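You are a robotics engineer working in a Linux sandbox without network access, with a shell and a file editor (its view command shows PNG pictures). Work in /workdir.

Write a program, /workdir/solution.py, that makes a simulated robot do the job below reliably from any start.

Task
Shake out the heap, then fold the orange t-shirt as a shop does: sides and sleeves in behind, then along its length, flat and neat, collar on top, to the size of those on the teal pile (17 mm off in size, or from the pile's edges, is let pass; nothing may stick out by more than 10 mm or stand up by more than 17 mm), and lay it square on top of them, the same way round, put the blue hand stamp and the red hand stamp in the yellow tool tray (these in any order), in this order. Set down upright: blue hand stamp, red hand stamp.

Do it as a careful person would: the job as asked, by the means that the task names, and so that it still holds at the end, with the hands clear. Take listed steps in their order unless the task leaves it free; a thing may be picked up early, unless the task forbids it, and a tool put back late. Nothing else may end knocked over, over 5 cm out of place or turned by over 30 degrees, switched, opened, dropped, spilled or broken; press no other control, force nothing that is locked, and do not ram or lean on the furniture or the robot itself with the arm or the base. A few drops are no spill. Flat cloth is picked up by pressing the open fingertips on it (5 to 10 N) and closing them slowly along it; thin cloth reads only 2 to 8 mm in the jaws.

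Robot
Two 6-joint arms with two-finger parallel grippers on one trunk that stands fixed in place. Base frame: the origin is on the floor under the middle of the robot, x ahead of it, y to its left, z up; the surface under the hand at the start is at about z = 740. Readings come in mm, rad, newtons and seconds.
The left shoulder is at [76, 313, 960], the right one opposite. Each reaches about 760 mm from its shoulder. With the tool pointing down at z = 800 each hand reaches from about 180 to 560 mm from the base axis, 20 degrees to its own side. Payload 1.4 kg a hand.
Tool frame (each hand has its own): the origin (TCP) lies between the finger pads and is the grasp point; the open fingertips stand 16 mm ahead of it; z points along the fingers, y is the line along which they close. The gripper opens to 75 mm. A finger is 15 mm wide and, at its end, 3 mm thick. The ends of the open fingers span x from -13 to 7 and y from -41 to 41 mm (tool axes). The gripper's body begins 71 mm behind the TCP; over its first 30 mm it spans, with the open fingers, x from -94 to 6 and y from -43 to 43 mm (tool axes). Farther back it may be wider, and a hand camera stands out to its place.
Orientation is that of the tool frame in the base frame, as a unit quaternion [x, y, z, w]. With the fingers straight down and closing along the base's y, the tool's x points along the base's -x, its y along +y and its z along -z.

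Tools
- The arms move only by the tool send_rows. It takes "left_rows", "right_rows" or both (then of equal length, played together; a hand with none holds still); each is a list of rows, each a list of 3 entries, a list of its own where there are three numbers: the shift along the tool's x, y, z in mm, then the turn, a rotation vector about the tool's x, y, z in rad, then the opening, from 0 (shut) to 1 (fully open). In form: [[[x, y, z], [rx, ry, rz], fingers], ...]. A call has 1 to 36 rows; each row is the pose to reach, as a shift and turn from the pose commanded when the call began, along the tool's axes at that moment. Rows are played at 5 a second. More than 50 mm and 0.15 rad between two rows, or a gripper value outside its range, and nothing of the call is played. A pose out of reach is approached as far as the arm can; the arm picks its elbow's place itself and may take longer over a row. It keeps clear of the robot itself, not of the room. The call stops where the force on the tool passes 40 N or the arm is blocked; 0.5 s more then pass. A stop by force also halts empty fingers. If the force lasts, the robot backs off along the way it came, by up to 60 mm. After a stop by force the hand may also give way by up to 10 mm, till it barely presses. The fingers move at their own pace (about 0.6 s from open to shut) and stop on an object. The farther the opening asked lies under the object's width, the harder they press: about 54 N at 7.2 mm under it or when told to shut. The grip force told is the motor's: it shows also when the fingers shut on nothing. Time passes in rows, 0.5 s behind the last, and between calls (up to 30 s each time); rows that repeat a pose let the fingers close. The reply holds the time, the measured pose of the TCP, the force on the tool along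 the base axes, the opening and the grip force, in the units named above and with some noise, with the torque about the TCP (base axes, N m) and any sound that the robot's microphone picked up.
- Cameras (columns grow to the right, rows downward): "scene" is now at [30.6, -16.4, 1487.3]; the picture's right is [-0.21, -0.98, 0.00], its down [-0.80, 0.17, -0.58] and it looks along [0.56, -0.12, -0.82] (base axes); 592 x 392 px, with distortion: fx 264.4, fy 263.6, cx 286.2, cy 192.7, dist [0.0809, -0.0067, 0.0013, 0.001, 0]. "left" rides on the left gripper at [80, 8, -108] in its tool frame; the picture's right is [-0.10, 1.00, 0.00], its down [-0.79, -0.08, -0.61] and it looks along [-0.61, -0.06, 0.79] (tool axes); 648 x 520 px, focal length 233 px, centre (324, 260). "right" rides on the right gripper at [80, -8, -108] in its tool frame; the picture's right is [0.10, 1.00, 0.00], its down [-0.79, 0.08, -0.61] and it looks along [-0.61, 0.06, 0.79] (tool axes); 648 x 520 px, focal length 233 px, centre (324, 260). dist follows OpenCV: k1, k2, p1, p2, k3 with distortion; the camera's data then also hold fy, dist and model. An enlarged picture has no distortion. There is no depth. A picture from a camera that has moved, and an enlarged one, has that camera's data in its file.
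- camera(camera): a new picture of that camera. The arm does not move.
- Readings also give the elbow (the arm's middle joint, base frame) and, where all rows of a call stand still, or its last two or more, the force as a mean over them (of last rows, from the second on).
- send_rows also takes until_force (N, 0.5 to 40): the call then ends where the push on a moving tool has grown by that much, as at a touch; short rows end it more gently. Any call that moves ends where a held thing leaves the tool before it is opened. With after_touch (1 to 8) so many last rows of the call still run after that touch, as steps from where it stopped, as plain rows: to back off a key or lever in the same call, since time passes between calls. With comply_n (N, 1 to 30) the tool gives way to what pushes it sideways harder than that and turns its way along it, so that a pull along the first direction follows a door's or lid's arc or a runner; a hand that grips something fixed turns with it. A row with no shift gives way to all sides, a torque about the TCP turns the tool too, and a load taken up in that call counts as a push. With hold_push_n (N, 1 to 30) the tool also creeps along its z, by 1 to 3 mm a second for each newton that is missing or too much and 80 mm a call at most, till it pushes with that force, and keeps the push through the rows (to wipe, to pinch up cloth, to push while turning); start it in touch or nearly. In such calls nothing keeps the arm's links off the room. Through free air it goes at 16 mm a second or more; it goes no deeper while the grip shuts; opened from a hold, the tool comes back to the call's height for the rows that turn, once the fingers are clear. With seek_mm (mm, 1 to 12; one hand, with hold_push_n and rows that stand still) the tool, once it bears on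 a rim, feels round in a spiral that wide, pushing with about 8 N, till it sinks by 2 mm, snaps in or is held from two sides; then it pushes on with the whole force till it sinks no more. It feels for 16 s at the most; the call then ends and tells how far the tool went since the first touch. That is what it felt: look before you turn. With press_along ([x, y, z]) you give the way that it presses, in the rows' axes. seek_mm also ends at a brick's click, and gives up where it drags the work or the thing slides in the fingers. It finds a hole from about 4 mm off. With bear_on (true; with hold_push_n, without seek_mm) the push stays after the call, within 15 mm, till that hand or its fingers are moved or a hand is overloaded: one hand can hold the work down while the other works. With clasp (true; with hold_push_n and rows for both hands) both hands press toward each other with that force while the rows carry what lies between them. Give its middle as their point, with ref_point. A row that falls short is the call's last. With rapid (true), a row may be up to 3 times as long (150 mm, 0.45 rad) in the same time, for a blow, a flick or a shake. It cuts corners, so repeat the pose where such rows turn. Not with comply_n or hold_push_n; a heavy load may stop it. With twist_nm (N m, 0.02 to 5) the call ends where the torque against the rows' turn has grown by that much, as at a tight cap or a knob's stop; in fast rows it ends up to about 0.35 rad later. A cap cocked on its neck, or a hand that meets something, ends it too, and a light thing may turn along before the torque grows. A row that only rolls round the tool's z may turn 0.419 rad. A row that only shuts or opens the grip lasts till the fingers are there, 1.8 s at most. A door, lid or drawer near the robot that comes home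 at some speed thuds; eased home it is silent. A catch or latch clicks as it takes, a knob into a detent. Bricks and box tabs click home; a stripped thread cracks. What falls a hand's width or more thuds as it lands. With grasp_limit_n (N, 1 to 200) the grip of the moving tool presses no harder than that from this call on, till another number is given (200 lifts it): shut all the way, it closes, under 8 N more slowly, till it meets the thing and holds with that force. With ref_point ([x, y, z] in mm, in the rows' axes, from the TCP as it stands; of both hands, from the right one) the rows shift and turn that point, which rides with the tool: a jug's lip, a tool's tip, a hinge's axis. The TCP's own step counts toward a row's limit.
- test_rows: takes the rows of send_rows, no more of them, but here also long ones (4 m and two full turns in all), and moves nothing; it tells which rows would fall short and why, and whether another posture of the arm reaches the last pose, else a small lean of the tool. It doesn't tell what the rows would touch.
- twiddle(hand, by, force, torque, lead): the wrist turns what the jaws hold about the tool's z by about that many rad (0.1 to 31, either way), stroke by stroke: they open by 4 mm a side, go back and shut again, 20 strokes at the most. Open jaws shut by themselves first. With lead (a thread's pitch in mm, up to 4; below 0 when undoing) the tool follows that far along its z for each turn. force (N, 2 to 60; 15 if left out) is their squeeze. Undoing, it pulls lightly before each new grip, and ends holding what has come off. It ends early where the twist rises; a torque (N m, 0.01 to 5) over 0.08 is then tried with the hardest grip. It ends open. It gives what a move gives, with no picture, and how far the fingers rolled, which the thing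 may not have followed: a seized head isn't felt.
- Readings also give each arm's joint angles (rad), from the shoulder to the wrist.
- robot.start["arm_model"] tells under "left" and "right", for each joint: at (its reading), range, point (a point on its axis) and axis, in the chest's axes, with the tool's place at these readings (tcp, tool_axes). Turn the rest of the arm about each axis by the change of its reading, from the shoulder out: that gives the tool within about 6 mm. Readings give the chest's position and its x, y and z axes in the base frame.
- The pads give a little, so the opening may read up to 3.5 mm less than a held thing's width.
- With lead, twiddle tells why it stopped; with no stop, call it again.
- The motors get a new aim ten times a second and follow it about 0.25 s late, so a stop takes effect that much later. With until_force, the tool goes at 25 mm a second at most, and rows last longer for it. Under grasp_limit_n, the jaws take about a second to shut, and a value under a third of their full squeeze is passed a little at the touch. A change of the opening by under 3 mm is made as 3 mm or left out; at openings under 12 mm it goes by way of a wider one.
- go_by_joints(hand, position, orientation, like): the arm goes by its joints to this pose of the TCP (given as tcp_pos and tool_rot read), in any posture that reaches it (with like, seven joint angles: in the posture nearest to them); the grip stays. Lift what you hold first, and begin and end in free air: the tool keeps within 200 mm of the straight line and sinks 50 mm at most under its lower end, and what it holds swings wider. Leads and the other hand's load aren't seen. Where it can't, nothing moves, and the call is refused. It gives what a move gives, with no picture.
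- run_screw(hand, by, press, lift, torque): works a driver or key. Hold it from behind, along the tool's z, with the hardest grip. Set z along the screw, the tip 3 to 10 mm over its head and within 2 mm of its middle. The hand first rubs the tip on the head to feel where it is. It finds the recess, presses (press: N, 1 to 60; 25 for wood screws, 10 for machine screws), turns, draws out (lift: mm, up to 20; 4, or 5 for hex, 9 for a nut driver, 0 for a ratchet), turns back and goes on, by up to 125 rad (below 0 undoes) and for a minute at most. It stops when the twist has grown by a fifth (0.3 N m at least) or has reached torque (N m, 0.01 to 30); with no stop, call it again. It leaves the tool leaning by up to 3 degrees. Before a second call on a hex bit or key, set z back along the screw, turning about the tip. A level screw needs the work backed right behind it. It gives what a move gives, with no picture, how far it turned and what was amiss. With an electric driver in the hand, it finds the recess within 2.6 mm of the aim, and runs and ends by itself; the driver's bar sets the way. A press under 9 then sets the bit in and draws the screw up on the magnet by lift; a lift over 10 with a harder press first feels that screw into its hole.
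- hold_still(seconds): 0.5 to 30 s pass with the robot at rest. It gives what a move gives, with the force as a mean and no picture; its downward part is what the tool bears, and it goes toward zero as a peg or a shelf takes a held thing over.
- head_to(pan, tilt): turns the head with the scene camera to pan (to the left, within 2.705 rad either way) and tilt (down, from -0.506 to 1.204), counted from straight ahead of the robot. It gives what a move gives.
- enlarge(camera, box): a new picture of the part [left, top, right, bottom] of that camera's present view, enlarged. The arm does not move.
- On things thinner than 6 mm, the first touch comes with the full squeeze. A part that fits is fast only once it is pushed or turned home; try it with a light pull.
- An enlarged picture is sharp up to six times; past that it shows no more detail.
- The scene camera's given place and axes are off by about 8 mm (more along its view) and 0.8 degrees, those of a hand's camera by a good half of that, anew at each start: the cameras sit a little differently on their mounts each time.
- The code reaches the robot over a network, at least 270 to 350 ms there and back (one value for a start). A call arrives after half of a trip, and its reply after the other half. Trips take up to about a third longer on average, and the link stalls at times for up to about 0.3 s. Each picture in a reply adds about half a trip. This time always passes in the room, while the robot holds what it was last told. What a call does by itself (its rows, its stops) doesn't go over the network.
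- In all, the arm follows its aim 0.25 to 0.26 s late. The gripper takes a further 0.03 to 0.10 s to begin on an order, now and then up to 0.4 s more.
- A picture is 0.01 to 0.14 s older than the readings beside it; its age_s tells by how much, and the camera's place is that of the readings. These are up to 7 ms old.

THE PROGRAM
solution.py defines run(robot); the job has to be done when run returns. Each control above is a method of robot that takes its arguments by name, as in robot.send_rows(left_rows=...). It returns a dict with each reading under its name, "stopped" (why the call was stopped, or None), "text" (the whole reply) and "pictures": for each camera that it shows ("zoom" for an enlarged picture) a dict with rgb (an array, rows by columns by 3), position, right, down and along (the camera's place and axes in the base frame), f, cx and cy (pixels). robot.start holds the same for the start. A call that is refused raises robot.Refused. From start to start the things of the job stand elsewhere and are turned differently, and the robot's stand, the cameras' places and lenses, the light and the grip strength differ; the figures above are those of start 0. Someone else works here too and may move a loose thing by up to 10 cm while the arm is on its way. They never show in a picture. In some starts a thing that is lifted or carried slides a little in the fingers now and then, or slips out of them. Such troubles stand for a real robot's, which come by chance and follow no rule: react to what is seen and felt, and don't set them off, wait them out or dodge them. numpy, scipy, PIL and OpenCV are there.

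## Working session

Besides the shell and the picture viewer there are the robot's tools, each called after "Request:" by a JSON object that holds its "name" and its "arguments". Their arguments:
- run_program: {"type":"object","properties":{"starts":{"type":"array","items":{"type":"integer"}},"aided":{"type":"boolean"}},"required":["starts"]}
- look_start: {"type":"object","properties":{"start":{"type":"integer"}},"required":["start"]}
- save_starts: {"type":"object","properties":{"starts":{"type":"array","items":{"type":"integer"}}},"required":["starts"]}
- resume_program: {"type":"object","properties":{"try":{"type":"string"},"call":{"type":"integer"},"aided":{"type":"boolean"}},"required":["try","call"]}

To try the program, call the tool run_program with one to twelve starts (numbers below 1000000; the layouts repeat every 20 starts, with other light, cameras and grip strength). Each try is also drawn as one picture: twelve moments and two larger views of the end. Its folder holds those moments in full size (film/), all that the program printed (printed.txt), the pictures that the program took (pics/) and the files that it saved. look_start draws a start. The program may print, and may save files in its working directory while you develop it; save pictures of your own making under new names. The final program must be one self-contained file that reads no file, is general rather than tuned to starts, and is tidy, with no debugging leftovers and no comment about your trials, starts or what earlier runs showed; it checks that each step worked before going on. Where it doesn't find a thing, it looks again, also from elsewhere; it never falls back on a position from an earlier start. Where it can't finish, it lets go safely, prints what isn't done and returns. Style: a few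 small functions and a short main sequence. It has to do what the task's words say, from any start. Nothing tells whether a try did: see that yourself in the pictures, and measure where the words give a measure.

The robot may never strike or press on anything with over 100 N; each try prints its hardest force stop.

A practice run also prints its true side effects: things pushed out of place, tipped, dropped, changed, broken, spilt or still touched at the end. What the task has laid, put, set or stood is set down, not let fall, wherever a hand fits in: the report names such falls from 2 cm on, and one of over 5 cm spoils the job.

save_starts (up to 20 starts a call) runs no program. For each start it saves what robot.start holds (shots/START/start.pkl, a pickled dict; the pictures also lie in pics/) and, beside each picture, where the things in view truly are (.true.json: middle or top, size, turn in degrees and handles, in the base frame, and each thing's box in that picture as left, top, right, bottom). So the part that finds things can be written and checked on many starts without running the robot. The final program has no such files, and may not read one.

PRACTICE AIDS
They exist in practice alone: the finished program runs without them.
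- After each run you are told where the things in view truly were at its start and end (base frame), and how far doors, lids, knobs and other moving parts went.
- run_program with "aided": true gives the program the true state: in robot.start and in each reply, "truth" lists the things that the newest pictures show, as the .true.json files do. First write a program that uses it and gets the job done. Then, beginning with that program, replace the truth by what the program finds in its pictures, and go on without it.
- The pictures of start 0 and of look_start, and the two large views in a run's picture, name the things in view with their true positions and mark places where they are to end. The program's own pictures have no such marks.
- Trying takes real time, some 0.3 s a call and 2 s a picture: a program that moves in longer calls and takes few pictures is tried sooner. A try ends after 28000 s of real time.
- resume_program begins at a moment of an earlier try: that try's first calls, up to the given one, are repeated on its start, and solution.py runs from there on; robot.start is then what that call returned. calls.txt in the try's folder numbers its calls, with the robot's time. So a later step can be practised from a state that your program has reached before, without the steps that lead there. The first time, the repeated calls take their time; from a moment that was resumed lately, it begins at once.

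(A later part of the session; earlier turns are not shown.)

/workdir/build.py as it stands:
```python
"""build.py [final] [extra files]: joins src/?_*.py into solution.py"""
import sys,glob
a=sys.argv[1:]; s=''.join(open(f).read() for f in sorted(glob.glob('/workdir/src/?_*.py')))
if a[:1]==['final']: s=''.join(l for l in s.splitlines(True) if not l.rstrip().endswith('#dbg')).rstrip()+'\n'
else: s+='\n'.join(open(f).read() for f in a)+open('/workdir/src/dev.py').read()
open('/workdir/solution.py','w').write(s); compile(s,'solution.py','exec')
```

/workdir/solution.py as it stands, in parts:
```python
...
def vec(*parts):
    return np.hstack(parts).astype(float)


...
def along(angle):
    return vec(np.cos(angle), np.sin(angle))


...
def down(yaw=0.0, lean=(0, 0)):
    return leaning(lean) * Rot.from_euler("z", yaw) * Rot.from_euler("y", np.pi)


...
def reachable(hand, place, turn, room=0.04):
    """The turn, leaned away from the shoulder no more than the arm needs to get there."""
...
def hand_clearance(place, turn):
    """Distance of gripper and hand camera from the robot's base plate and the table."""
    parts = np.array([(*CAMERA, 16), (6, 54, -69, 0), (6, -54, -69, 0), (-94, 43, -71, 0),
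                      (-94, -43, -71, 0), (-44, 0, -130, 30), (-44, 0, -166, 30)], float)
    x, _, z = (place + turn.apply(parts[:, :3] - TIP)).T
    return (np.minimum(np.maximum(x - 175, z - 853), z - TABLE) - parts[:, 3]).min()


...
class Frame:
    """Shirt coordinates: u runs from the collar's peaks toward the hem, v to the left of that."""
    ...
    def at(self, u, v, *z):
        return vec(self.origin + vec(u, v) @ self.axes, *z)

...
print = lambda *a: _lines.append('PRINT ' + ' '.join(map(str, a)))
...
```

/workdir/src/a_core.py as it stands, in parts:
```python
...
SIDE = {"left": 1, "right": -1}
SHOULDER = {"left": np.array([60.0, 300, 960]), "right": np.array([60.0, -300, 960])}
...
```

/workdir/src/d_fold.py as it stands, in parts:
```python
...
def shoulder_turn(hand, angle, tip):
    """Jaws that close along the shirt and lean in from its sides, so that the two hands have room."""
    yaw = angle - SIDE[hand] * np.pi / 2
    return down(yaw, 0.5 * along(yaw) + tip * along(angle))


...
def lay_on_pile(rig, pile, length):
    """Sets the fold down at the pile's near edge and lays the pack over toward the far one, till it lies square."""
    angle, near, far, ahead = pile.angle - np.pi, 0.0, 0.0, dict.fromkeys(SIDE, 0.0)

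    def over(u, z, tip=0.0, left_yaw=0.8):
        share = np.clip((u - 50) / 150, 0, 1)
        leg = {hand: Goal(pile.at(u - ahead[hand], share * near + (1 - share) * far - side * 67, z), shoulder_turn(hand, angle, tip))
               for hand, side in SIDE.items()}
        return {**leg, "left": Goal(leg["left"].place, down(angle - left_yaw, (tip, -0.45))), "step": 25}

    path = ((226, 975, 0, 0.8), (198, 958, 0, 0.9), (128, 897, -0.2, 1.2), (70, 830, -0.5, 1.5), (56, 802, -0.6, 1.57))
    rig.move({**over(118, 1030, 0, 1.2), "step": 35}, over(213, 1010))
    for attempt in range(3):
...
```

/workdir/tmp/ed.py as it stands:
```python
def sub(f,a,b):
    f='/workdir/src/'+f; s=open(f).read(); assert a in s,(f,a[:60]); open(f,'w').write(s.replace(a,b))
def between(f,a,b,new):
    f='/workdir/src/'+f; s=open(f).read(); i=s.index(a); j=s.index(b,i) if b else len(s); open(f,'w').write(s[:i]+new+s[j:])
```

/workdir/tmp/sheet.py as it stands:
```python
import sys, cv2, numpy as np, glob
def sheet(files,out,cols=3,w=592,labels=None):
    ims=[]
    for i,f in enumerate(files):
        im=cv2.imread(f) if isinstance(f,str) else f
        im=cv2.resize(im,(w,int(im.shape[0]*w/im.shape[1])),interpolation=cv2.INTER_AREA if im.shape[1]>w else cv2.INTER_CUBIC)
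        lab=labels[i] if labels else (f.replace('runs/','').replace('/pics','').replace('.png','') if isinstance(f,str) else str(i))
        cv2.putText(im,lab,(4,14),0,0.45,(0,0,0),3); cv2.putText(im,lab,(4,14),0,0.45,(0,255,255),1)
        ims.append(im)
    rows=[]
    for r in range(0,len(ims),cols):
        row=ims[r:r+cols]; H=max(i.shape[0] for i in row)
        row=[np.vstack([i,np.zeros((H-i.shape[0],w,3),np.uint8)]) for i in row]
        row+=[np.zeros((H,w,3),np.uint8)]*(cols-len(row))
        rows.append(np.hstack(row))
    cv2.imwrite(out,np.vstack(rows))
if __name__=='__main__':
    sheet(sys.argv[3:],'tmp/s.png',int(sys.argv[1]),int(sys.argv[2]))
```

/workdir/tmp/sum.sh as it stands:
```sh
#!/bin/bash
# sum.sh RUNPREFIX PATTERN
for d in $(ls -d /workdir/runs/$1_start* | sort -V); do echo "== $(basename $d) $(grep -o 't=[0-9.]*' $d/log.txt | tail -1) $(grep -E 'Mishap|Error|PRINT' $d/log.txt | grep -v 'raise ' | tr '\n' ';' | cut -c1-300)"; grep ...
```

```bash
cd /workdir && cat > tmp/far.py <<'EOF'
import sys; sys.path.insert(0,'/workdir')
import solution as S, numpy as np
for py,px in ((397,337),(373,326),(346,325)):
  for ang in (-0.1,0.17):
    pile=S.Frame(S.vec(px,py)+114*S.along(ang),np.pi+ang)
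    out=[]
    for u,z in ((56,802),(11,802)):
        p=pile.at(u,67,z)
        for tip in (-0.6,-0.3,0,0.3):
          best=[]
          for dy in (0,-0.4,-0.8):
            yaw=ang+np.pi/2+dy
            t=S.reachable('right',p,S.down(yaw,0.5*S.along(ang+np.pi/2)+tip*S.along(ang)))
            best.append(round(S.hand_clearance(p,t)))
          out.append((tip,best))
    print(py,ang,out)
EOF
python3 tmp/far.py
```

```text
397 -0.1 [(-0.6, [-7, -32, -18]), (-0.3, [32, 29, 35]), (0, [54, 48, 58]), (0.3, [60, 53, 59]), (-0.6, [-28, -33, -22]), (-0.3, [15, 6, 7]), (0, [39, 34, 40]), (0.3, [46, 38, 44])]
397 0.17 [(-0.6, [-16, -30, -33]), (-0.3, [16, -2, -20]), (0, [40, 25, 24]), (0.3, [50, 36, 33]), (-0.6, [-12, -30, -35]), (-0.3, [-14, -29, -32]), (0, [11, -10, -30]), (0.3, [25, 6, 1])]
373 -0.1 [(-0.6, [13, 9, 13]), (-0.3, [50, 48, 61]), (0, [71, 69, 79]), (0.3, [78, 71, 76]), (-0.6, [0, -12, -22]), (-0.3, [38, 33, 39]), (0, [58, 55, 61]), (0.3, [66, 59, 64])]
373 0.17 [(-0.6, [7, -13, -33]), (-0.3, [35, 22, 22]), (0, [57, 47, 47]), (0.3, [72, 57, 57]), (-0.6, [-12, -30, -33]), (-0.3, [16, -5, -30]), (0, [38, 22, 19]), (0.3, [52, 34, 30])]
346 -0.1 [(-0.6, [30, 30, 39]), (-0.3, [63, 66, 76]), (0, [85, 83, 93]), (0.3, [95, 85, 85]), (-0.6, [17, 12, 14]), (-0.3, [51, 51, 59]), (0, [72, 69, 78]), (0.3, [84, 74, 78])]
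346 0.17 [(-0.6, [20, 7, 3]), (-0.3, [49, 41, 42]), (0, [70, 62, 65]), (0.3, [86, 74, 72]), (-0.6, [8, -13, -33]), (-0.3, [34, 19, 14]), (0, [55, 41, 39]), (0.3, [68, 55, 51])]
```

```bash
cd /workdir && python3 - <<'EOF'
import sys; sys.path.insert(0,'tmp')
from ed import sub, between
sub('d_fold.py','''    angle, near, far, ahead = pile.angle - np.pi, 0.0, 0.0, dict.fromkeys(SIDE, 0.0)
''','''    angle, near, far, ahead = pile.angle - np.pi, 0.0, 0.0, dict.fromkeys(SIDE, 0.0)
    supple = np.clip((715 - np.linalg.norm(pile.at(56, 67) - SHOULDER["right"][:2])) / 70, 0, 1)
''')
sub('d_fold.py','side * 67, z), shoulder_turn(hand, angle, tip))\n               for hand, side in SIDE.items()}\n        return','side * 67, z), shoulder_turn(hand, angle, supple * tip))\n               for hand, side in SIDE.items()}\n        return')
EOF
python3 build.py exp/e3.py && python3 tmp/dry3.py A 2>&1 | grep -v '\^' | cut -c1-150 | head
```

```text
=== start 0
  way A
=== start 4
  way A
=== start 5
  way A
```

Request:
{"name": "run_program", "arguments": {"starts": [0,1,3,4,5,6,7,9,12,13,18,19], "aided": true}}

```text
start 0: the program ran to its end; ended at 311 s after 125 calls; force stops 0; side effects: none; picture: runs/048_start0/film.png
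truly, at the start (base frame, mm): orange t-shirt middle [316.0, -252.0, 772.0], its own corners (two of the hem, then the upper outer ends) [[320.0, -331.0, 741.0], [311.0, -259.0, 741.0], [414.0, -203.0, 741.0], [239.0, -307.0, 741.0]], the middle of its top edge [338.0, -168.0, 745.0], 20% lying open; blue hand stamp middle [534.0, 236.0, 771.0], turned -99.0 degrees; tray top [601.0, 341.0, 753.0], turned -99.0 degrees; red hand stamp middle [623.0, 223.0, 771.0], turned -99.0 degrees; folded teal t-shirt middle [311.0, 330.0, 780.0], turned -91.0 degrees; folded teal t-shirt middle [305.0, 336.0, 759.0], turned -93.0 degrees; shirt pile ware board middle [308.0, 333.0, 744.0], turned -92.0 degrees
truly, at the end (base frame, mm): orange t-shirt middle [518.0, -41.0, 746.0], its own corners (two of the hem, then the upper outer ends) [[602.0, 124.0, 742.0], [627.0, -182.0, 744.0], [473.0, -207.0, 741.0], [373.0, 125.0, 755.0]], the middle of its top edge [332.0, -67.0, 742.0], 78% lying open; blue hand stamp middle [534.0, 236.0, 771.0], turned -99.0 degrees; tray top [601.0, 341.0, 753.0], turned -99.0 degrees; red hand stamp middle [623.0, 223.0, 771.0], turned -99.0 degrees; folded teal t-shirt middle [311.0, 330.0, 780.0], turned -91.0 degrees; folded teal t-shirt middle [305.0, 336.0, 759.0], turned -93.0 degrees; shirt pile ware board middle [308.0, 333.0, 744.0], turned -92.0 degrees; yellow tool tray middle [601.0, 341.0, 764.0], turned -99.0 degrees; class ware board middle [596.0, 308.0, 744.0], turned -99.0 degrees

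start 1: the program ran to its end; ended at 120 s after 50 calls; force stops 0; side effects: none; picture: runs/048_start1/film.png
truly, at the start (base frame, mm): orange t-shirt middle [316.0, -252.0, 772.0], its own corners (two of the hem, then the upper outer ends) [[320.0, -331.0, 741.0], [311.0, -259.0, 741.0], [414.0, -203.0, 741.0], [239.0, -307.0, 741.0]], the middle of its top edge [338.0, -168.0, 745.0], 20% lying open; blue hand stamp middle [525.0, 250.0, 771.0], turned -90.0 degrees; tray top [575.0, 363.0, 753.0], turned -90.0 degrees; red hand stamp middle [615.0, 250.0, 771.0], turned -90.0 degrees; folded teal t-shirt middle [318.0, 314.0, 780.0], turned -88.0 degrees; folded teal t-shirt middle [311.0, 320.0, 759.0], turned -91.0 degrees; shirt pile ware board middle [315.0, 317.0, 744.0], turned -89.0 degrees; yellow tool tray middle [575.0, 363.0, 764.0], turned -90.0 degrees; class ware board middle [575.0, 330.0, 744.0], turned -90.0 degrees
truly, at the end (base frame, mm): orange t-shirt middle [412.0, -74.0, 751.0], its own corners (two of the hem, then the upper outer ends) [[559.0, 31.0, 742.0], [262.0, 77.0, 743.0], [236.0, -23.0, 743.0], [582.0, -196.0, 741.0]], the middle of its top edge [406.0, -127.0, 742.0], 57% lying open; blue hand stamp middle [525.0, 250.0, 771.0], turned -90.0 degrees; red hand stamp middle [615.0, 250.0, 771.0], turned -90.0 degrees; folded teal t-shirt middle [318.0, 314.0, 780.0], turned -88.0 degrees; folded teal t-shirt middle [311.0, 320.0, 759.0], turned -91.0 degrees; shirt pile ware board middle [315.0, 317.0, 744.0], turned -89.0 degrees; class ware board middle [575.0, 330.0, 744.0], turned -90.0 degrees; yellow tool tray middle [575.0, 363.0, 764.0], turned -90.0 degrees

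start 3: the program ran to its end; ended at 110 s after 50 calls; force stops 0; side effects: none; picture: runs/048_start3/film.png
truly, at the start (base frame, mm): orange t-shirt middle [316.0, -252.0, 772.0], its own corners (two of the hem, then the upper outer ends) [[320.0, -331.0, 741.0], [311.0, -259.0, 741.0], [414.0, -203.0, 741.0], [239.0, -307.0, 741.0]], the middle of its top edge [338.0, -168.0, 745.0], 20% lying open; blue hand stamp middle [531.0, 246.0, 771.0], turned -89.0 degrees; tray top [580.0, 360.0, 753.0], turned -89.0 degrees; red hand stamp middle [621.0, 247.0, 771.0], turned -89.0 degrees; folded teal t-shirt middle [325.0, 346.0, 780.0], turned -94.0 degrees; folded teal t-shirt middle [320.0, 352.0, 759.0], turned -97.0 degrees; shirt pile ware board middle [323.0, 349.0, 744.0], turned -95.0 degrees; class ware board middle [580.0, 327.0, 744.0], turned -89.0 degrees; yellow tool tray middle [580.0, 360.0, 764.0], turned -89.0 degrees
truly, at the end (base frame, mm): orange t-shirt middle [405.0, -76.0, 752.0], its own corners (two of the hem, then the upper outer ends) [[571.0, 74.0, 745.0], [301.0, 84.0, 745.0], [294.0, -3.0, 753.0], [553.0, -239.0, 741.0]], the middle of its top edge [375.0, -118.0, 742.0], 57% lying open; blue hand stamp middle [531.0, 246.0, 771.0], turned -89.0 degrees; tray top [580.0, 360.0, 753.0], turned -89.0 degrees; red hand stamp middle [621.0, 247.0, 771.0], turned -89.0 degrees; folded teal t-shirt middle [325.0, 346.0, 780.0], turned -94.0 degrees; class ware board middle [580.0, 327.0, 744.0], turned -89.0 degrees; folded teal t-shirt middle [320.0, 352.0, 759.0], turned -97.0 degrees; shirt pile ware board middle [323.0, 349.0, 744.0], turned -95.0 degrees; yellow tool tray middle [580.0, 360.0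, 764.0], turned -89.0 degrees

start 4: the program ran to its end; ended at 136 s after 57 calls; force stops 0; side effects: none; picture: runs/048_start4/film.png
truly, at the start (base frame, mm): orange t-shirt middle [316.0, -252.0, 772.0], its own corners (two of the hem, then the upper outer ends) [[320.0, -331.0, 741.0], [311.0, -259.0, 741.0], [414.0, -203.0, 741.0], [239.0, -307.0, 741.0]], the middle of its top edge [338.0, -168.0, 745.0], 20% lying open; blue hand stamp middle [533.0, 258.0, 771.0], turned -105.0 degrees; tray top [610.0, 355.0, 753.0], turned -105.0 degrees; red hand stamp middle [620.0, 235.0, 771.0], turned -105.0 degrees; folded teal t-shirt middle [316.0, 239.0, 780.0], turned -86.0 degrees; folded teal t-shirt middle [310.0, 244.0, 759.0], turned -89.0 degrees; shirt pile ware board middle [313.0, 242.0, 744.0], turned -87.0 degrees
truly, at the end (base frame, mm): orange t-shirt middle [408.0, -39.0, 751.0], its own corners (two of the hem, then the upper outer ends) [[570.0, 45.0, 751.0], [298.0, 46.0, 741.0], [210.0, -13.0, 743.0], [563.0, -163.0, 744.0]], the middle of its top edge [392.0, -102.0, 742.0], 53% lying open; blue hand stamp middle [533.0, 258.0, 771.0], turned -105.0 degrees; tray top [610.0, 355.0, 753.0], turned -105.0 degrees; red hand stamp middle [620.0, 235.0, 771.0], turned -105.0 degrees; folded teal t-shirt middle [316.0, 239.0, 780.0], turned -86.0 degrees; folded teal t-shirt middle [310.0, 244.0, 759.0], turned -89.0 degrees; shirt pile ware board middle [313.0, 242.0, 744.0], turned -87.0 degrees; class ware board middle [602.0, 323.0, 744.0], turned -105.0 degrees; yellow tool tray middle [610.0, 355.0, 764.0], turned -105.0 degrees

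start 5: the program ran to its end; ended at 130 s after 57 calls; force stops 0; side effects: none; picture: runs/048_start5/film.png
truly, at the start (base frame, mm): orange t-shirt middle [316.0, -252.0, 772.0], its own corners (two of the hem, then the upper outer ends) [[320.0, -331.0, 741.0], [311.0, -259.0, 741.0], [414.0, -203.0, 741.0], [239.0, -307.0, 741.0]], the middle of its top edge [338.0, -168.0, 745.0], 20% lying open; blue hand stamp middle [529.0, 245.0, 771.0], turned -100.0 degrees; tray top [599.0, 347.0, 753.0], turned -100.0 degrees; red hand stamp middle [618.0, 229.0, 771.0], turned -100.0 degrees; folded teal t-shirt middle [337.0, 397.0, 780.0], turned -89.0 degrees; folded teal t-shirt middle [331.0, 402.0, 759.0], turned -91.0 degrees; shirt pile ware board middle [335.0, 400.0, 744.0], turned -90.0 degrees; yellow tool tray middle [599.0, 347.0, 764.0], turned -100.0 degrees
truly, at the end (base frame, mm): orange t-shirt middle [415.0, -63.0, 750.0], its own corners (two of the hem, then the upper outer ends) [[562.0, 0.0, 748.0], [328.0, 39.0, 742.0], [248.0, -64.0, 741.0], [553.0, -155.0, 746.0]], the middle of its top edge [396.0, -154.0, 742.0], 58% lying open; blue hand stamp middle [529.0, 245.0, 771.0], turned -100.0 degrees; tray top [599.0, 347.0, 753.0], turned -100.0 degrees; red hand stamp middle [618.0, 229.0, 771.0], turned -100.0 degrees; class ware board middle [593.0, 314.0, 744.0], turned -100.0 degrees; yellow tool tray middle [599.0, 347.0, 764.0], turned -100.0 degrees; folded teal t-shirt middle [337.0, 397.0, 780.0], turned -89.0 degrees; folded teal t-shirt middle [331.0, 402.0, 759.0], turned -91.0 degrees; shirt pile ware board middle [335.0, 400.0, 744.0], turned -90.0 degrees

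start 6: the program ran to its end; ended at 195 s after 80 calls; force stops 0; side effects: none; picture: runs/048_start6/film.png
truly, at the start (base frame, mm): orange t-shirt middle [316.0, -252.0, 772.0], its own corners (two of the hem, then the upper outer ends) [[320.0, -331.0, 741.0], [311.0, -259.0, 741.0], [414.0, -203.0, 741.0], [239.0, -307.0, 741.0]], the middle of its top edge [338.0, -168.0, 745.0], 20% lying open; blue hand stamp middle [531.0, 224.0, 771.0], turned -95.0 degrees; tray top [590.0, 333.0, 753.0], turned -95.0 degrees; red hand stamp middle [621.0, 217.0, 771.0], turned -95.0 degrees; folded teal t-shirt middle [323.0, 333.0, 780.0], turned -83.0 degrees; folded teal t-shirt middle [316.0, 338.0, 759.0], turned -86.0 degrees; shirt pile ware board middle [320.0, 336.0, 744.0], turned -84.0 degrees
truly, at the end (base frame, mm): orange t-shirt middle [330.0, -92.0, 750.0], its own corners (two of the hem, then the upper outer ends) [[461.0, -21.0, 751.0], [270.0, 157.0, 745.0], [468.0, 7.0, 754.0], [312.0, -319.0, 745.0]], the middle of its top edge [373.0, -225.0, 742.0], 49% lying open; blue hand stamp middle [531.0, 224.0, 771.0], turned -95.0 degrees; tray top [590.0, 333.0, 753.0], turned -95.0 degrees; red hand stamp middle [621.0, 217.0, 771.0], turned -95.0 degrees; folded teal t-shirt middle [323.0, 333.0, 780.0], turned -83.0 degrees; folded teal t-shirt middle [316.0, 338.0, 759.0], turned -86.0 degrees; shirt pile ware board middle [320.0, 336.0, 744.0], turned -84.0 degrees; yellow tool tray middle [590.0, 333.0, 764.0], turned -95.0 degrees; class ware board middle [588.0, 300.0, 744.0], turned -95.0 degrees

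start 7: the program ran to its end; ended at 124 s after 54 calls; force stops 0; side effects: none; picture: runs/048_start7/film.png
truly, at the start (base frame, mm): orange t-shirt middle [316.0, -252.0, 772.0], its own corners (two of the hem, then the upper outer ends) [[320.0, -331.0, 741.0], [311.0, -259.0, 741.0], [414.0, -203.0, 741.0], [239.0, -307.0, 741.0]], the middle of its top edge [338.0, -168.0, 745.0], 20% lying open; blue hand stamp middle [531.0, 243.0, 771.0], turned -94.0 degrees; tray top [589.0, 352.0, 753.0], turned -94.0 degrees; red hand stamp middle [621.0, 237.0, 771.0], turned -94.0 degrees; folded teal t-shirt middle [321.0, 343.0, 780.0], turned -88.0 degrees; folded teal t-shirt middle [315.0, 348.0, 759.0], turned -91.0 degrees; shirt pile ware board middle [318.0, 346.0, 744.0], turned -89.0 degrees; class ware board middle [586.0, 320.0, 744.0], turned -94.0 degrees; yellow tool tray middle [589.0, 352.0, 764.0], turned -94.0 degrees
truly, at the end (base frame, mm): orange t-shirt middle [397.0, -70.0, 751.0], its own corners (two of the hem, then the upper outer ends) [[557.0, 44.0, 742.0], [262.0, 67.0, 741.0], [253.0, -33.0, 741.0], [564.0, -206.0, 741.0]], the middle of its top edge [378.0, -122.0, 742.0], 58% lying open; blue hand stamp middle [531.0, 243.0, 771.0], turned -94.0 degrees; tray top [589.0, 352.0, 753.0], turned -94.0 degrees; red hand stamp middle [621.0, 237.0, 771.0], turned -94.0 degrees; folded teal t-shirt middle [321.0, 343.0, 780.0], turned -88.0 degrees; class ware board middle [586.0, 320.0, 744.0], turned -94.0 degrees; folded teal t-shirt middle [315.0, 348.0, 759.0], turned -91.0 degrees; shirt pile ware board middle [318.0, 346.0, 744.0], turned -89.0 degrees; yellow tool tray middle [589.0, 352.0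, 764.0], turned -94.0 degrees

start 9: the program ran to its end; ended at 349 s after 150 calls; force stops 0; side effects: none; picture: runs/048_start9/film.png
truly, at the start (base frame, mm): orange t-shirt middle [334.0, -258.0, 772.0], its own corners (two of the hem, then the upper outer ends) [[330.0, -179.0, 741.0], [338.0, -251.0, 741.0], [236.0, -307.0, 741.0], [411.0, -203.0, 741.0]], the middle of its top edge [312.0, -342.0, 745.0], 21% lying open; blue hand stamp middle [523.0, 226.0, 771.0], turned -86.0 degrees; tray top [564.0, 343.0, 753.0], turned -86.0 degrees; red hand stamp middle [612.0, 233.0, 771.0], turned -86.0 degrees; folded teal t-shirt middle [313.0, 332.0, 780.0], turned -86.0 degrees; folded teal t-shirt middle [307.0, 337.0, 759.0], turned -89.0 degrees; shirt pile ware board middle [310.0, 335.0, 744.0], turned -87.0 degrees; class ware board middle [566.0, 310.0, 744.0], turned -86.0 degrees; yellow tool tray middle [564.0, 343.0, 764.0], turned -86.0 degrees
truly, at the end (base frame, mm): orange t-shirt middle [321.0, -64.0, 753.0], its own corners (two of the hem, then the upper outer ends) [[224.0, -44.0, 765.0], [254.0, -146.0, 752.0], [271.0, -49.0, 765.0], [281.0, -35.0, 749.0]], the middle of its top edge [204.0, -89.0, 742.0], 29% lying open; blue hand stamp middle [523.0, 226.0, 771.0], turned -86.0 degrees; tray top [564.0, 343.0, 753.0], turned -86.0 degrees; red hand stamp middle [612.0, 233.0, 771.0], turned -86.0 degrees; folded teal t-shirt middle [313.0, 332.0, 780.0], turned -86.0 degrees; folded teal t-shirt middle [307.0, 337.0, 759.0], turned -89.0 degrees; shirt pile ware board middle [310.0, 335.0, 744.0], turned -87.0 degrees; yellow tool tray middle [564.0, 343.0, 764.0], turned -86.0 degrees;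 class ware board middle [566.0, 310.0, 744.0], turned -86.0 degrees

start 12: the program ran to its end; ended at 293 s after 113 calls; force stops 0; side effects: none; picture: runs/048_start12/film.png
truly, at the start (base frame, mm): orange t-shirt middle [334.0, -258.0, 772.0], its own corners (two of the hem, then the upper outer ends) [[330.0, -179.0, 741.0], [339.0, -251.0, 741.0], [236.0, -307.0, 741.0], [411.0, -203.0, 741.0]], the middle of its top edge [312.0, -342.0, 745.0], 21% lying open; blue hand stamp middle [522.0, 244.0, 771.0], turned -96.0 degrees; tray top [583.0, 351.0, 753.0], turned -96.0 degrees; red hand stamp middle [611.0, 234.0, 771.0], turned -96.0 degrees; folded teal t-shirt middle [323.0, 328.0, 780.0], turned -91.0 degrees; folded teal t-shirt middle [318.0, 334.0, 759.0], turned -94.0 degrees; shirt pile ware board middle [321.0, 331.0, 744.0], turned -93.0 degrees; yellow tool tray middle [583.0, 351.0, 764.0], turned -96.0 degrees; class ware board middle [580.0, 318.0, 744.0], turned -96.0 degrees
truly, at the end (base frame, mm): orange t-shirt middle [317.0, 320.0, 803.0], its own corners (two of the hem, then the upper outer ends) [[366.0, 372.0, 800.0], [419.0, 271.0, 803.0], [338.0, 361.0, 796.0], [340.0, 367.0, 809.0]], the middle of its top edge [409.0, 340.0, 802.0], 29% lying open; blue hand stamp middle [522.0, 244.0, 771.0], turned -96.0 degrees; tray top [583.0, 351.0, 753.0], turned -96.0 degrees; red hand stamp middle [611.0, 234.0, 771.0], turned -96.0 degrees; folded teal t-shirt middle [324.0, 328.0, 780.0], turned -91.0 degrees; folded teal t-shirt middle [318.0, 334.0, 759.0], turned -94.0 degrees; shirt pile ware board middle [321.0, 331.0, 744.0], turned -93.0 degrees; yellow tool tray middle [583.0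, 351.0, 764.0], turned -96.0 degrees; class ware board middle [580.0, 318.0, 744.0], turned -96.0 degrees

start 13: the program ran to its end; ended at 312 s after 131 calls; force stops 0; side effects: none; picture: runs/048_start13/film.png
truly, at the start (base frame, mm): orange t-shirt middle [316.0, -252.0, 772.0], its own corners (two of the hem, then the upper outer ends) [[320.0, -331.0, 741.0], [311.0, -259.0, 741.0], [414.0, -203.0, 741.0], [239.0, -307.0, 741.0]], the middle of its top edge [338.0, -168.0, 745.0], 20% lying open; blue hand stamp middle [525.0, 250.0, 771.0], turned -90.0 degrees; tray top [575.0, 363.0, 753.0], turned -90.0 degrees; red hand stamp middle [615.0, 250.0, 771.0], turned -90.0 degrees; folded teal t-shirt middle [322.0, 321.0, 780.0], turned -80.0 degrees; folded teal t-shirt middle [315.0, 325.0, 759.0], turned -83.0 degrees; shirt pile ware board middle [319.0, 323.0, 744.0], turned -82.0 degrees; yellow tool tray middle [575.0, 363.0, 764.0], turned -90.0 degrees
truly, at the end (base frame, mm): orange t-shirt middle [484.0, -69.0, 744.0], its own corners (two of the hem, then the upper outer ends) [[648.0, 140.0, 755.0], [682.0, -155.0, 741.0], [420.0, -207.0, 741.0], [302.0, 121.0, 742.0]], the middle of its top edge [298.0, -141.0, 742.0], 90% lying open; blue hand stamp middle [525.0, 250.0, 771.0], turned -90.0 degrees; tray top [575.0, 363.0, 753.0], turned -90.0 degrees; red hand stamp middle [615.0, 250.0, 771.0], turned -90.0 degrees; folded teal t-shirt middle [322.0, 321.0, 780.0], turned -80.0 degrees; folded teal t-shirt middle [315.0, 325.0, 759.0], turned -83.0 degrees; shirt pile ware board middle [319.0, 323.0, 744.0], turned -82.0 degrees; yellow tool tray middle [575.0, 363.0, 764.0], turned -90.0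 degrees; class ware board middle [575.0, 330.0, 744.0], turned -90.0 degrees

start 18: the program ran to its end; ended at 165 s after 64 calls; force stops 0; side effects: none; picture: runs/048_start18/film.png
truly, at the start (base frame, mm): orange t-shirt middle [334.0, -258.0, 772.0], its own corners (two of the hem, then the upper outer ends) [[330.0, -179.0, 741.0], [338.0, -251.0, 741.0], [236.0, -307.0, 741.0], [411.0, -203.0, 741.0]], the middle of its top edge [312.0, -342.0, 745.0], 21% lying open; blue hand stamp middle [531.0, 231.0, 771.0], turned -87.0 degrees; tray top [576.0, 347.0, 753.0], turned -87.0 degrees; red hand stamp middle [621.0, 235.0, 771.0], turned -87.0 degrees; folded teal t-shirt middle [324.0, 314.0, 780.0], turned -87.0 degrees; folded teal t-shirt middle [318.0, 319.0, 759.0], turned -89.0 degrees; shirt pile ware board middle [321.0, 317.0, 744.0], turned -88.0 degrees; yellow tool tray middle [576.0, 347.0, 764.0], turned -87.0 degrees; class ware board middle [577.0, 314.0, 744.0], turned -87.0 degrees
truly, at the end (base frame, mm): orange t-shirt middle [328.0, -67.0, 753.0], its own corners (two of the hem, then the upper outer ends) [[398.0, 103.0, 747.0], [459.0, -96.0, 742.0], [299.0, -250.0, 741.0], [406.0, 17.0, 767.0]], the middle of its top edge [308.0, -189.0, 770.0], 41% lying open; blue hand stamp middle [531.0, 231.0, 771.0], turned -87.0 degrees; tray top [576.0, 347.0, 753.0], turned -87.0 degrees; red hand stamp middle [621.0, 235.0, 771.0], turned -87.0 degrees; folded teal t-shirt middle [324.0, 314.0, 780.0], turned -87.0 degrees; folded teal t-shirt middle [318.0, 319.0, 759.0], turned -89.0 degrees; shirt pile ware board middle [321.0, 317.0, 744.0], turned -88.0 degrees; yellow tool tray middle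 [576.0, 347.0, 764.0], turned -87.0 degrees; class ware board middle [577.0, 314.0, 744.0], turned -87.0 degrees

start 19: the program ran to its end; ended at 101 s after 45 calls; force stops 0; side effects: none; picture: runs/048_start19/film.png
truly, at the start (base frame, mm): orange t-shirt middle [334.0, -258.0, 772.0], its own corners (two of the hem, then the upper outer ends) [[330.0, -179.0, 741.0], [338.0, -251.0, 741.0], [236.0, -307.0, 741.0], [411.0, -203.0, 741.0]], the middle of its top edge [312.0, -342.0, 745.0], 21% lying open; blue hand stamp middle [532.0, 223.0, 771.0], turned -95.0 degrees; tray top [591.0, 332.0, 753.0], turned -95.0 degrees; red hand stamp middle [622.0, 216.0, 771.0], turned -95.0 degrees; folded teal t-shirt middle [319.0, 343.0, 780.0], turned -96.0 degrees; folded teal t-shirt middle [313.0, 349.0, 759.0], turned -99.0 degrees; shirt pile ware board middle [316.0, 346.0, 744.0], turned -98.0 degrees; yellow tool tray middle [591.0, 332.0, 764.0], turned -95.0 degrees; class ware board middle [588.0, 299.0, 744.0], turned -95.0 degrees
truly, at the end (base frame, mm): orange t-shirt middle [282.0, -94.0, 749.0], its own corners (two of the hem, then the upper outer ends) [[443.0, -167.0, 742.0], [287.0, -310.0, 742.0], [410.0, -125.0, 741.0], [299.0, 108.0, 741.0]], the middle of its top edge [234.0, 47.0, 742.0], 49% lying open; blue hand stamp middle [532.0, 223.0, 771.0], turned -95.0 degrees; tray top [591.0, 332.0, 753.0], turned -95.0 degrees; red hand stamp middle [622.0, 216.0, 771.0], turned -95.0 degrees; folded teal t-shirt middle [319.0, 343.0, 780.0], turned -96.0 degrees; folded teal t-shirt middle [313.0, 349.0, 759.0], turned -99.0 degrees; shirt pile ware board middle [316.0, 346.0, 744.0], turned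 -98.0 degrees; yellow tool tray middle [591.0, 332.0, 764.0], turned -95.0 degrees; class ware board middle [588.0, 299.0, 744.0], turned -95.0 degrees
```

```bash
cd /workdir; for d in $(ls -d runs/048_start* | sort -V); do echo "== $(basename $d) $(grep -E 'VARIANT' $d/log.txt | tr -s ' ') $(ls $d | grep -E '^[0-9]+_' | grep -v reg | sed 's/[0-9]*_//; s/.png//' | tr '\n' ' ')"; grep -E '^PRINT|Error' $d/log.txt | cut -c7-170 | uniq -c | tr -s ' '; done
```

```text
== 048_start0  VARIANT A 0 pile pinch pinch front pinch flat flat flat pinch pinch front flat flat flat 
 2 Mishap the shirt does not lie flat
 1 Mishap UnboundLocalError("cannot access local variable 'frame' where it is not associated with a value")
 1 or: 'centre'
== 048_start1  VARIANT A 1 pile pinch pinch front pinch 
 1 Mishap in pinch: a move was cut short (out of reach)
 1 Mishap a move was cut short (out of reach)
 1 Mishap Mishap('a move was cut short (out of reach)')
== 048_start3  VARIANT C 3 pile pinch pinch front pinch 
 1 Mishap in pinch: a move was cut short (out of reach)
 1 Mishap a move was cut short (out of reach)
 1 Mishap Mishap('a move was cut short (out of reach)')
== 048_start4  VARIANT A 4 pile pinch pinch front pinch pinch 
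 1 Mishap in pinch: a move was cut short (stopped in row 18 (left hand): the arm was blocked (arm near the other arm); the commanded pose is now the measured one)
 1 Mishap in pinch: a move was cut short (out of reach)
 1 Mishap a move was cut short (out of reach)
 1 Mishap Mishap('a move was cut short (out of reach)')
== 048_start5  VARIANT A 5 pile pinch pinch front pinch 
 1 Mishap in pinch: a move was cut short (out of reach)
 1 Mishap a move was cut short (out of reach)
 1 Mishap Mishap('a move was cut short (out of reach)')
== 048_start6  VARIANT C 6 pile pinch pinch front pinch pinch 
 1 Mishap in pinch: a move was cut short (out of reach)
 1 Mishap a move was cut short (out of reach)
 1 Mishap the hem does not lie free
 1 Mishap UnboundLocalError("cannot access local variable 'frame' where it is not associated with a value")
 1 or: 'centre'
== 048_start7  VARIANT B 7 pile pinch pinch front pinch 
 1 Mishap in pinch: a move was cut short (out of reach)
 1 Mishap a move was cut short (out of reach)
 1 Mishap Mishap('a move was cut short (out of reach)')
== 048_start9  VARIANT B 9 pile pinch pinch front flat flat flat pinch pinch front flat flat pinch pinch z_sides pinch pinch z_strip pinch strip held z_held 
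 1 Mishap the shirt does not lie flat
 1 Mishap Mishap('a move was cut short (out of reach)')
 1 or: 'centre'
== 048_start12  VARIANT B 12 pile pinch pinch front flat flat pinch pinch z_sides pinch z_strip pinch strip held z_held z_over z_pack pile pack pinch land final z_final 
 1 or: 'centre'
== 048_start13  VARIANT C 13 pile pinch pinch front pinch flat flat flat pinch pinch front flat flat flat 
 2 Mishap the shirt does not lie flat
 1 Mishap UnboundLocalError("cannot access local variable 'frame' where it is not associated with a value")
 1 or: 'centre'
== 048_start18  VARIANT C 18 pile pinch pinch pinch pinch pinch 
 4 Mishap in pinch: the left hand did not get hold of the cloth
 1 Mishap the left hand did not get hold of the cloth
 1 Mishap the hem does not lie free
 1 Mishap UnboundLocalError("cannot access local variable 'frame' where it is not associated with a value")
 1 or: 'centre'
== 048_start19  VARIANT B 19 pile pinch pinch 
 1 Mishap a move was cut short (stopped in row 18 (left hand): the held thing left the tool; the commanded pose is now the measured one)
 1 Mishap the hem does not lie free
 1 Mishap UnboundLocalError("cannot access local variable 'frame' where it is not associated with a value")
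 1 or: 'centre'
```

```bash
cd /workdir && for s in 1 3 4 5 6 7 9; do echo "== $s"; grep -A2 -E "out of reach, appr|blocked" runs/048_start$s/log.txt | grep -v PRINT | sed -e 's/  */ /g; s/out of reach, approached as far as the arm can//g; s/send_rows real [0-9]*s//' | cut -c1-260 | head -6; done; grep -B3 -A3 "left the tool" runs/048_start19/log.txt | sed -e 's/  */ /g' | cut -c1-200 | head -8
```

```text
== 1
[47|29]  t=115.1 ['left hand : row 17 (row 17: the arm would meet the other arm; short by 20.0 mm and 0.0 rad)', 'right hand : row 17 (row 17: the arm would meet the other arm; short by 10.0 mm and 0.0 rad)']
 l goal [564. 53. 771.] z [ 0.1 -0.5 -0.9] err [-1.3 16.2 86.9] F [-0.9 0.9 0.6] gap 38.1
 r goal [277. 70. 770.] z [ 0.2 0.2 -1. ] err [ 2.6 -12.8 71.9] F [-0.8 -2.1 -0.8] gap 37.8
--
[48|30]  t=116.6 ['right hand : row 3 (row 3: the arm would meet the other arm; short by 15.0 mm and 0.0 rad)']
 l goal [310. 540. 965.] z [ 0.2 0.2 -1. ] err [ 250.6 -470.9 -103. ] F [-1.3 -0.6 -0.2] gap 38.1
== 3
[47|29]  t=105.1 ['left hand : row 17 (row 17: the arm would meet the other arm; short by 14.0 mm and 0.0 rad)', 'right hand : row 17 (row 17: the arm would meet the other arm; short by 9.0 mm and 0.0 rad)']
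 l goal [562. 63. 771.] z [ 0.1 -0.5 -0.9] err [ 1.2 10.2 81.1] F [-4.8 0.9 -0.6] gap 37.6
 r goal [281. 60. 770.] z [ 0.2 0.2 -1. ] err [-1.9 -9.3 70.2] F [ 0. -1.3 -0.5] gap 37.6
--
[48|30]  t=106.8 ['right hand : row 4 (row 4: the arm would meet the other arm; short by 16.0 mm and 0.0 rad)']
 l goal [310. 540. 965.] z [ 0.2 0.2 -1. ] err [ 252.2 -466.6 -91. ] F [ 4.3 -0.5 0.3] gap 37.6
== 4
[51|31]  t=120.5 ['left hand : row 17 (row 17: the arm would meet the other arm; short by 12.0 mm and 0.0 rad)', 'right hand : row 17 (row 17: the arm would meet the other arm; short by 12.0 mm and 0.0 rad)', 'stopped in row 18 (left hand): the arm was blocked
 l goal [566. 67. 771.] z [ 0.1 -0.5 -0.9] err [ 0.2 27.6 85.3] F [ 2.1 -0.7 -0.3] gap 38.1
 r goal [277. 55. 770.] z [ 0.2 0.2 -1. ] err [ 9.2 -31.5 87.2] F [0.5 2.1 0.5] gap 38.1
[52|32]  t=125.6 
 l goal [310. 540. 965.] z [ 0.2 0.2 -1. ] err [-1.5 1. 6.5] F [-1.1 -1.1 -1. ] gap 75.0
--
== 5
[54|33]  t=124.4 ['right hand : row 2 (row 2: the arm would meet the other arm; short by 3.0 mm and 0.0 rad)']
 r goal [268. 40. 726.] z [ 0.2 0.2 -1. ] err [ 1.2 6.8 28.7] F [-0.1 0.5 -0.7] gap 38.0
[55|34]  t=126.2 ['right hand : row 3 (row 3: the arm would meet the other arm; short by 17.0 mm and 0.0 rad)']
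 l goal [310. 540. 965.] z [ 0.2 0.2 -1. ] err [ 245.8 -484.1 -209.8] F [ 0.6 1.3 -1.1] gap 36.2
 r goal [ 305. -400. 965.] z [ 0.3 -0.1 -1. ] err [ -34.4 450.1 -203.5] F [ 0.7 -0.7 -1. ] gap 38.0
--
== 6
[53|32]  t=123.1 ['left hand : row 18 (row 18: the arm would meet the other arm; short by 41.0 mm and 0.0 rad)', 'right hand : row 18 (row 18: the arm would meet the other arm; short by 31.0 mm and 0.0 rad)']
 l goal [568. 51. 770.] z [ 0.1 -0.5 -0.8] err [ 2.8 28.3 94.2] F [-1.3 0.1 -0.1] gap 38.0
 r goal [284. 64. 770.] z [ 0.2 0.2 -1. ] err [ 3.4 -25. 87.7] F [-1.7 -3. -1.1] gap 38.0
--
[54|33]  t=124.6 ['right hand : row 3 (row 3: the arm would meet the other arm; short by 15.0 mm and 0.0 rad)']
 l goal [310. 540. 965.] z [ 0.2 0.2 -1. ] err [ 259. -460.3 -94. ] F [ 0.3 0.3 -0.7] gap 38.0
== 7
[51|31]  t=118.8 ['left hand : row 17 (row 17: the arm would meet the other arm; short by 8.0 mm and 0.0 rad)']
 l goal [563. 70. 771.] z [ 0.1 -0.5 -0.9] err [ 0.3 3.6 76.6] F [0.4 0.9 1. ] gap 38.1
 r goal [274. 61. 770.] z [ 0.2 0.2 -1. ] err [-2.9 -3.3 66.7] F [-1.2 -4. 0.3] gap 38.1
--
[52|32]  t=120.3 ['right hand : row 3 (row 3: the arm would meet the other arm; short by 17.0 mm and 0.0 rad)']
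 l goal [310. 540. 965.] z [ 0.2 0.2 -1. ] err [ 253.5 -464. -110.9] F [ 1.3 -0.4 -1.1] gap 38.1
== 9
[147|92]  t=342.5 ["left hand : row 32 (row 32: the arm would meet the robot's body; short by 3.0 mm and 0.192 rad)"]
 l goal [264. -21. 770.] z [ 0.2 -0.8 -0.6] err [5.1 1.4 5.9] F [-0.9 0.5 0.8] gap 4.0
 r goal [ 297. -153. 770.] z [-0.2 0.8 -0.6] err [0.5 0.5 0. ] F [ 0.1 0.1 -1.1] gap 3.0
[20|9] send_rows real 71s t=35.6 
 r goal [ 236. -297. 745.] z [-0.2 0.5 -0.9] err [0.2 4.5 0.8] F [-0.1 0.3 -0.5] gap 2.5
 pinched right miss [ 0.7 -3.7] z 745.80 gap 2.50 offset [-3. -7.5 0. ] view 0.99
[21|10] send_rows real 82s t=40.7 ['stopped in row 18 (left hand): the held thing left the tool; the commanded pose is now the measured one']
 l goal [ 400. 90. 1170.] z [ 0.5 -0.4 -0.8] err [ 9.7 -6.5 -18.7] F [-0.4 0. -0.5] gap 0.0
 r goal [ 400. -250. 1170.] z [ 0.6 0.1 -0.8] err [ -3.8 14.3 -23. ] F [-0.7 1. -0.6] gap 2.5
PRINT Mishap a move was cut short (stopped in row 18 (left hand): the held thing left the tool; the commanded pose is now the measured one)
[22|11] send_rows real 12s t=42.6 
```

```bash
cd /workdir && bash tmp/sum.sh 048 'flat' 420 | grep -v '^==' | grep . ; ls runs/048_start{0,13,9}/*_{pinch,flat}.png | sed 's/runs.048_//' | tr '\n' ' '; python3 tmp/sheet.py 6 320 $(ls runs/048_start0/*_{pinch,flat}.png | sort | sed -n '2,4p;7,9p') $(ls runs/048_start13/*_{pinch,flat}.png | sort | sed -n '2,4p;7,9p') $(ls runs/048_start9/*_{pinch,flat}.png | sort | sed -n '2,3p;6,9p')
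```

```text
 flat [302.3 -27.9] 0.04 width 291.36 length 343.22 sleeves 205.91 -192.57 area 112925.25| flat [298.6 -35.8] 0.06 width 292.26 length 349.22 sleeves 211.88 -197.06 area 114036.75| flat [300.3 -35.1] 0.06 width 292.43 length 344.08 sleeves 213.87 -191.60 area 112914.00| flat [331.9 25.5] -0.16 width 317.00 length 317.84 sleeves 168.18 -187.55 area 110754.00| flat [322.1 -62.4] 0.18 width 318.30 length 325.84 sleeves 
 flat [241.6 -42.9] 0.08 width 319.26 length 405.19 sleeves 192.83 -253.18 area 138123.00| flat [241.6 -39.1] 0.07 width 320.93 length 404.76 sleeves 196.18 -256.68 area 139376.25| flat [244.5 -41.7] 0.07 width 322.01 length 401.52 sleeves 202.04 -256.31 area 139347.00| flat [220 -89.3] 0.18 width 321.86 length 429.54 sleeves 200.29 -250.46 area 149195.25| flat [219.6 -87.3] 0.18 width 321.92 length 428.57 sleeves 19
 flat [230.5 -56.7] 0.11 width 323.68 length 418.74 sleeves 203.60 -237.47 area 148808.25| flat [227.5 -72.8] 0.14 width 323.18 length 420.35 sleeves 203.84 -242.42 area 148277.25|
 flat [298.7 -53.8] 0.11 width 306.94 length 349.64 sleeves 251.33 -238.77 area 125021.25| flat [297 -51.2] 0.09 width 308.28 length 348.87 sleeves 253.94 -182.94 area 120557.25| flat [299.1 -46.4] 0.09 width 307.80 length 346.09 sleeves 205.95 -185.74 area 115551.00| flat [277.5 -141.4] 0.36 width 310.05 length 386.49 sleeves 244.77 -181.09 area 134565.75| flat [288.9 -158.9] 0.40 width 319.47 length 384.95 sleeves 
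start0/010_pinch.png start0/031_pinch.png start0/050_pinch.png start0/070_flat.png start0/074_flat.png start0/078_flat.png start0/080_pinch.png start0/097_pinch.png start0/113_flat.png start0/117_flat.png start0/121_flat.png start13/010_pinch.png start13/031_pinch.png start13/050_pinch.png start13/072_flat.png start13/076_flat.png start13/080_flat.png start13/082_pinch.png start13/101_pinch.png start13/119_flat.png start13/123_flat.png start13/127_flat.png start9/010_pinch.png start9/031_pinch.png start9/047_flat.png start9/051_flat.png start9/055_flat.png start9/057_pinch.png start9/077_pinch.png start9/093_flat.png start9/097_flat.png start9/099_pinch.png start9/107_pinch.png start9/117_pinch.png start9/128_pinch.png start9/138_pinch.png 
```

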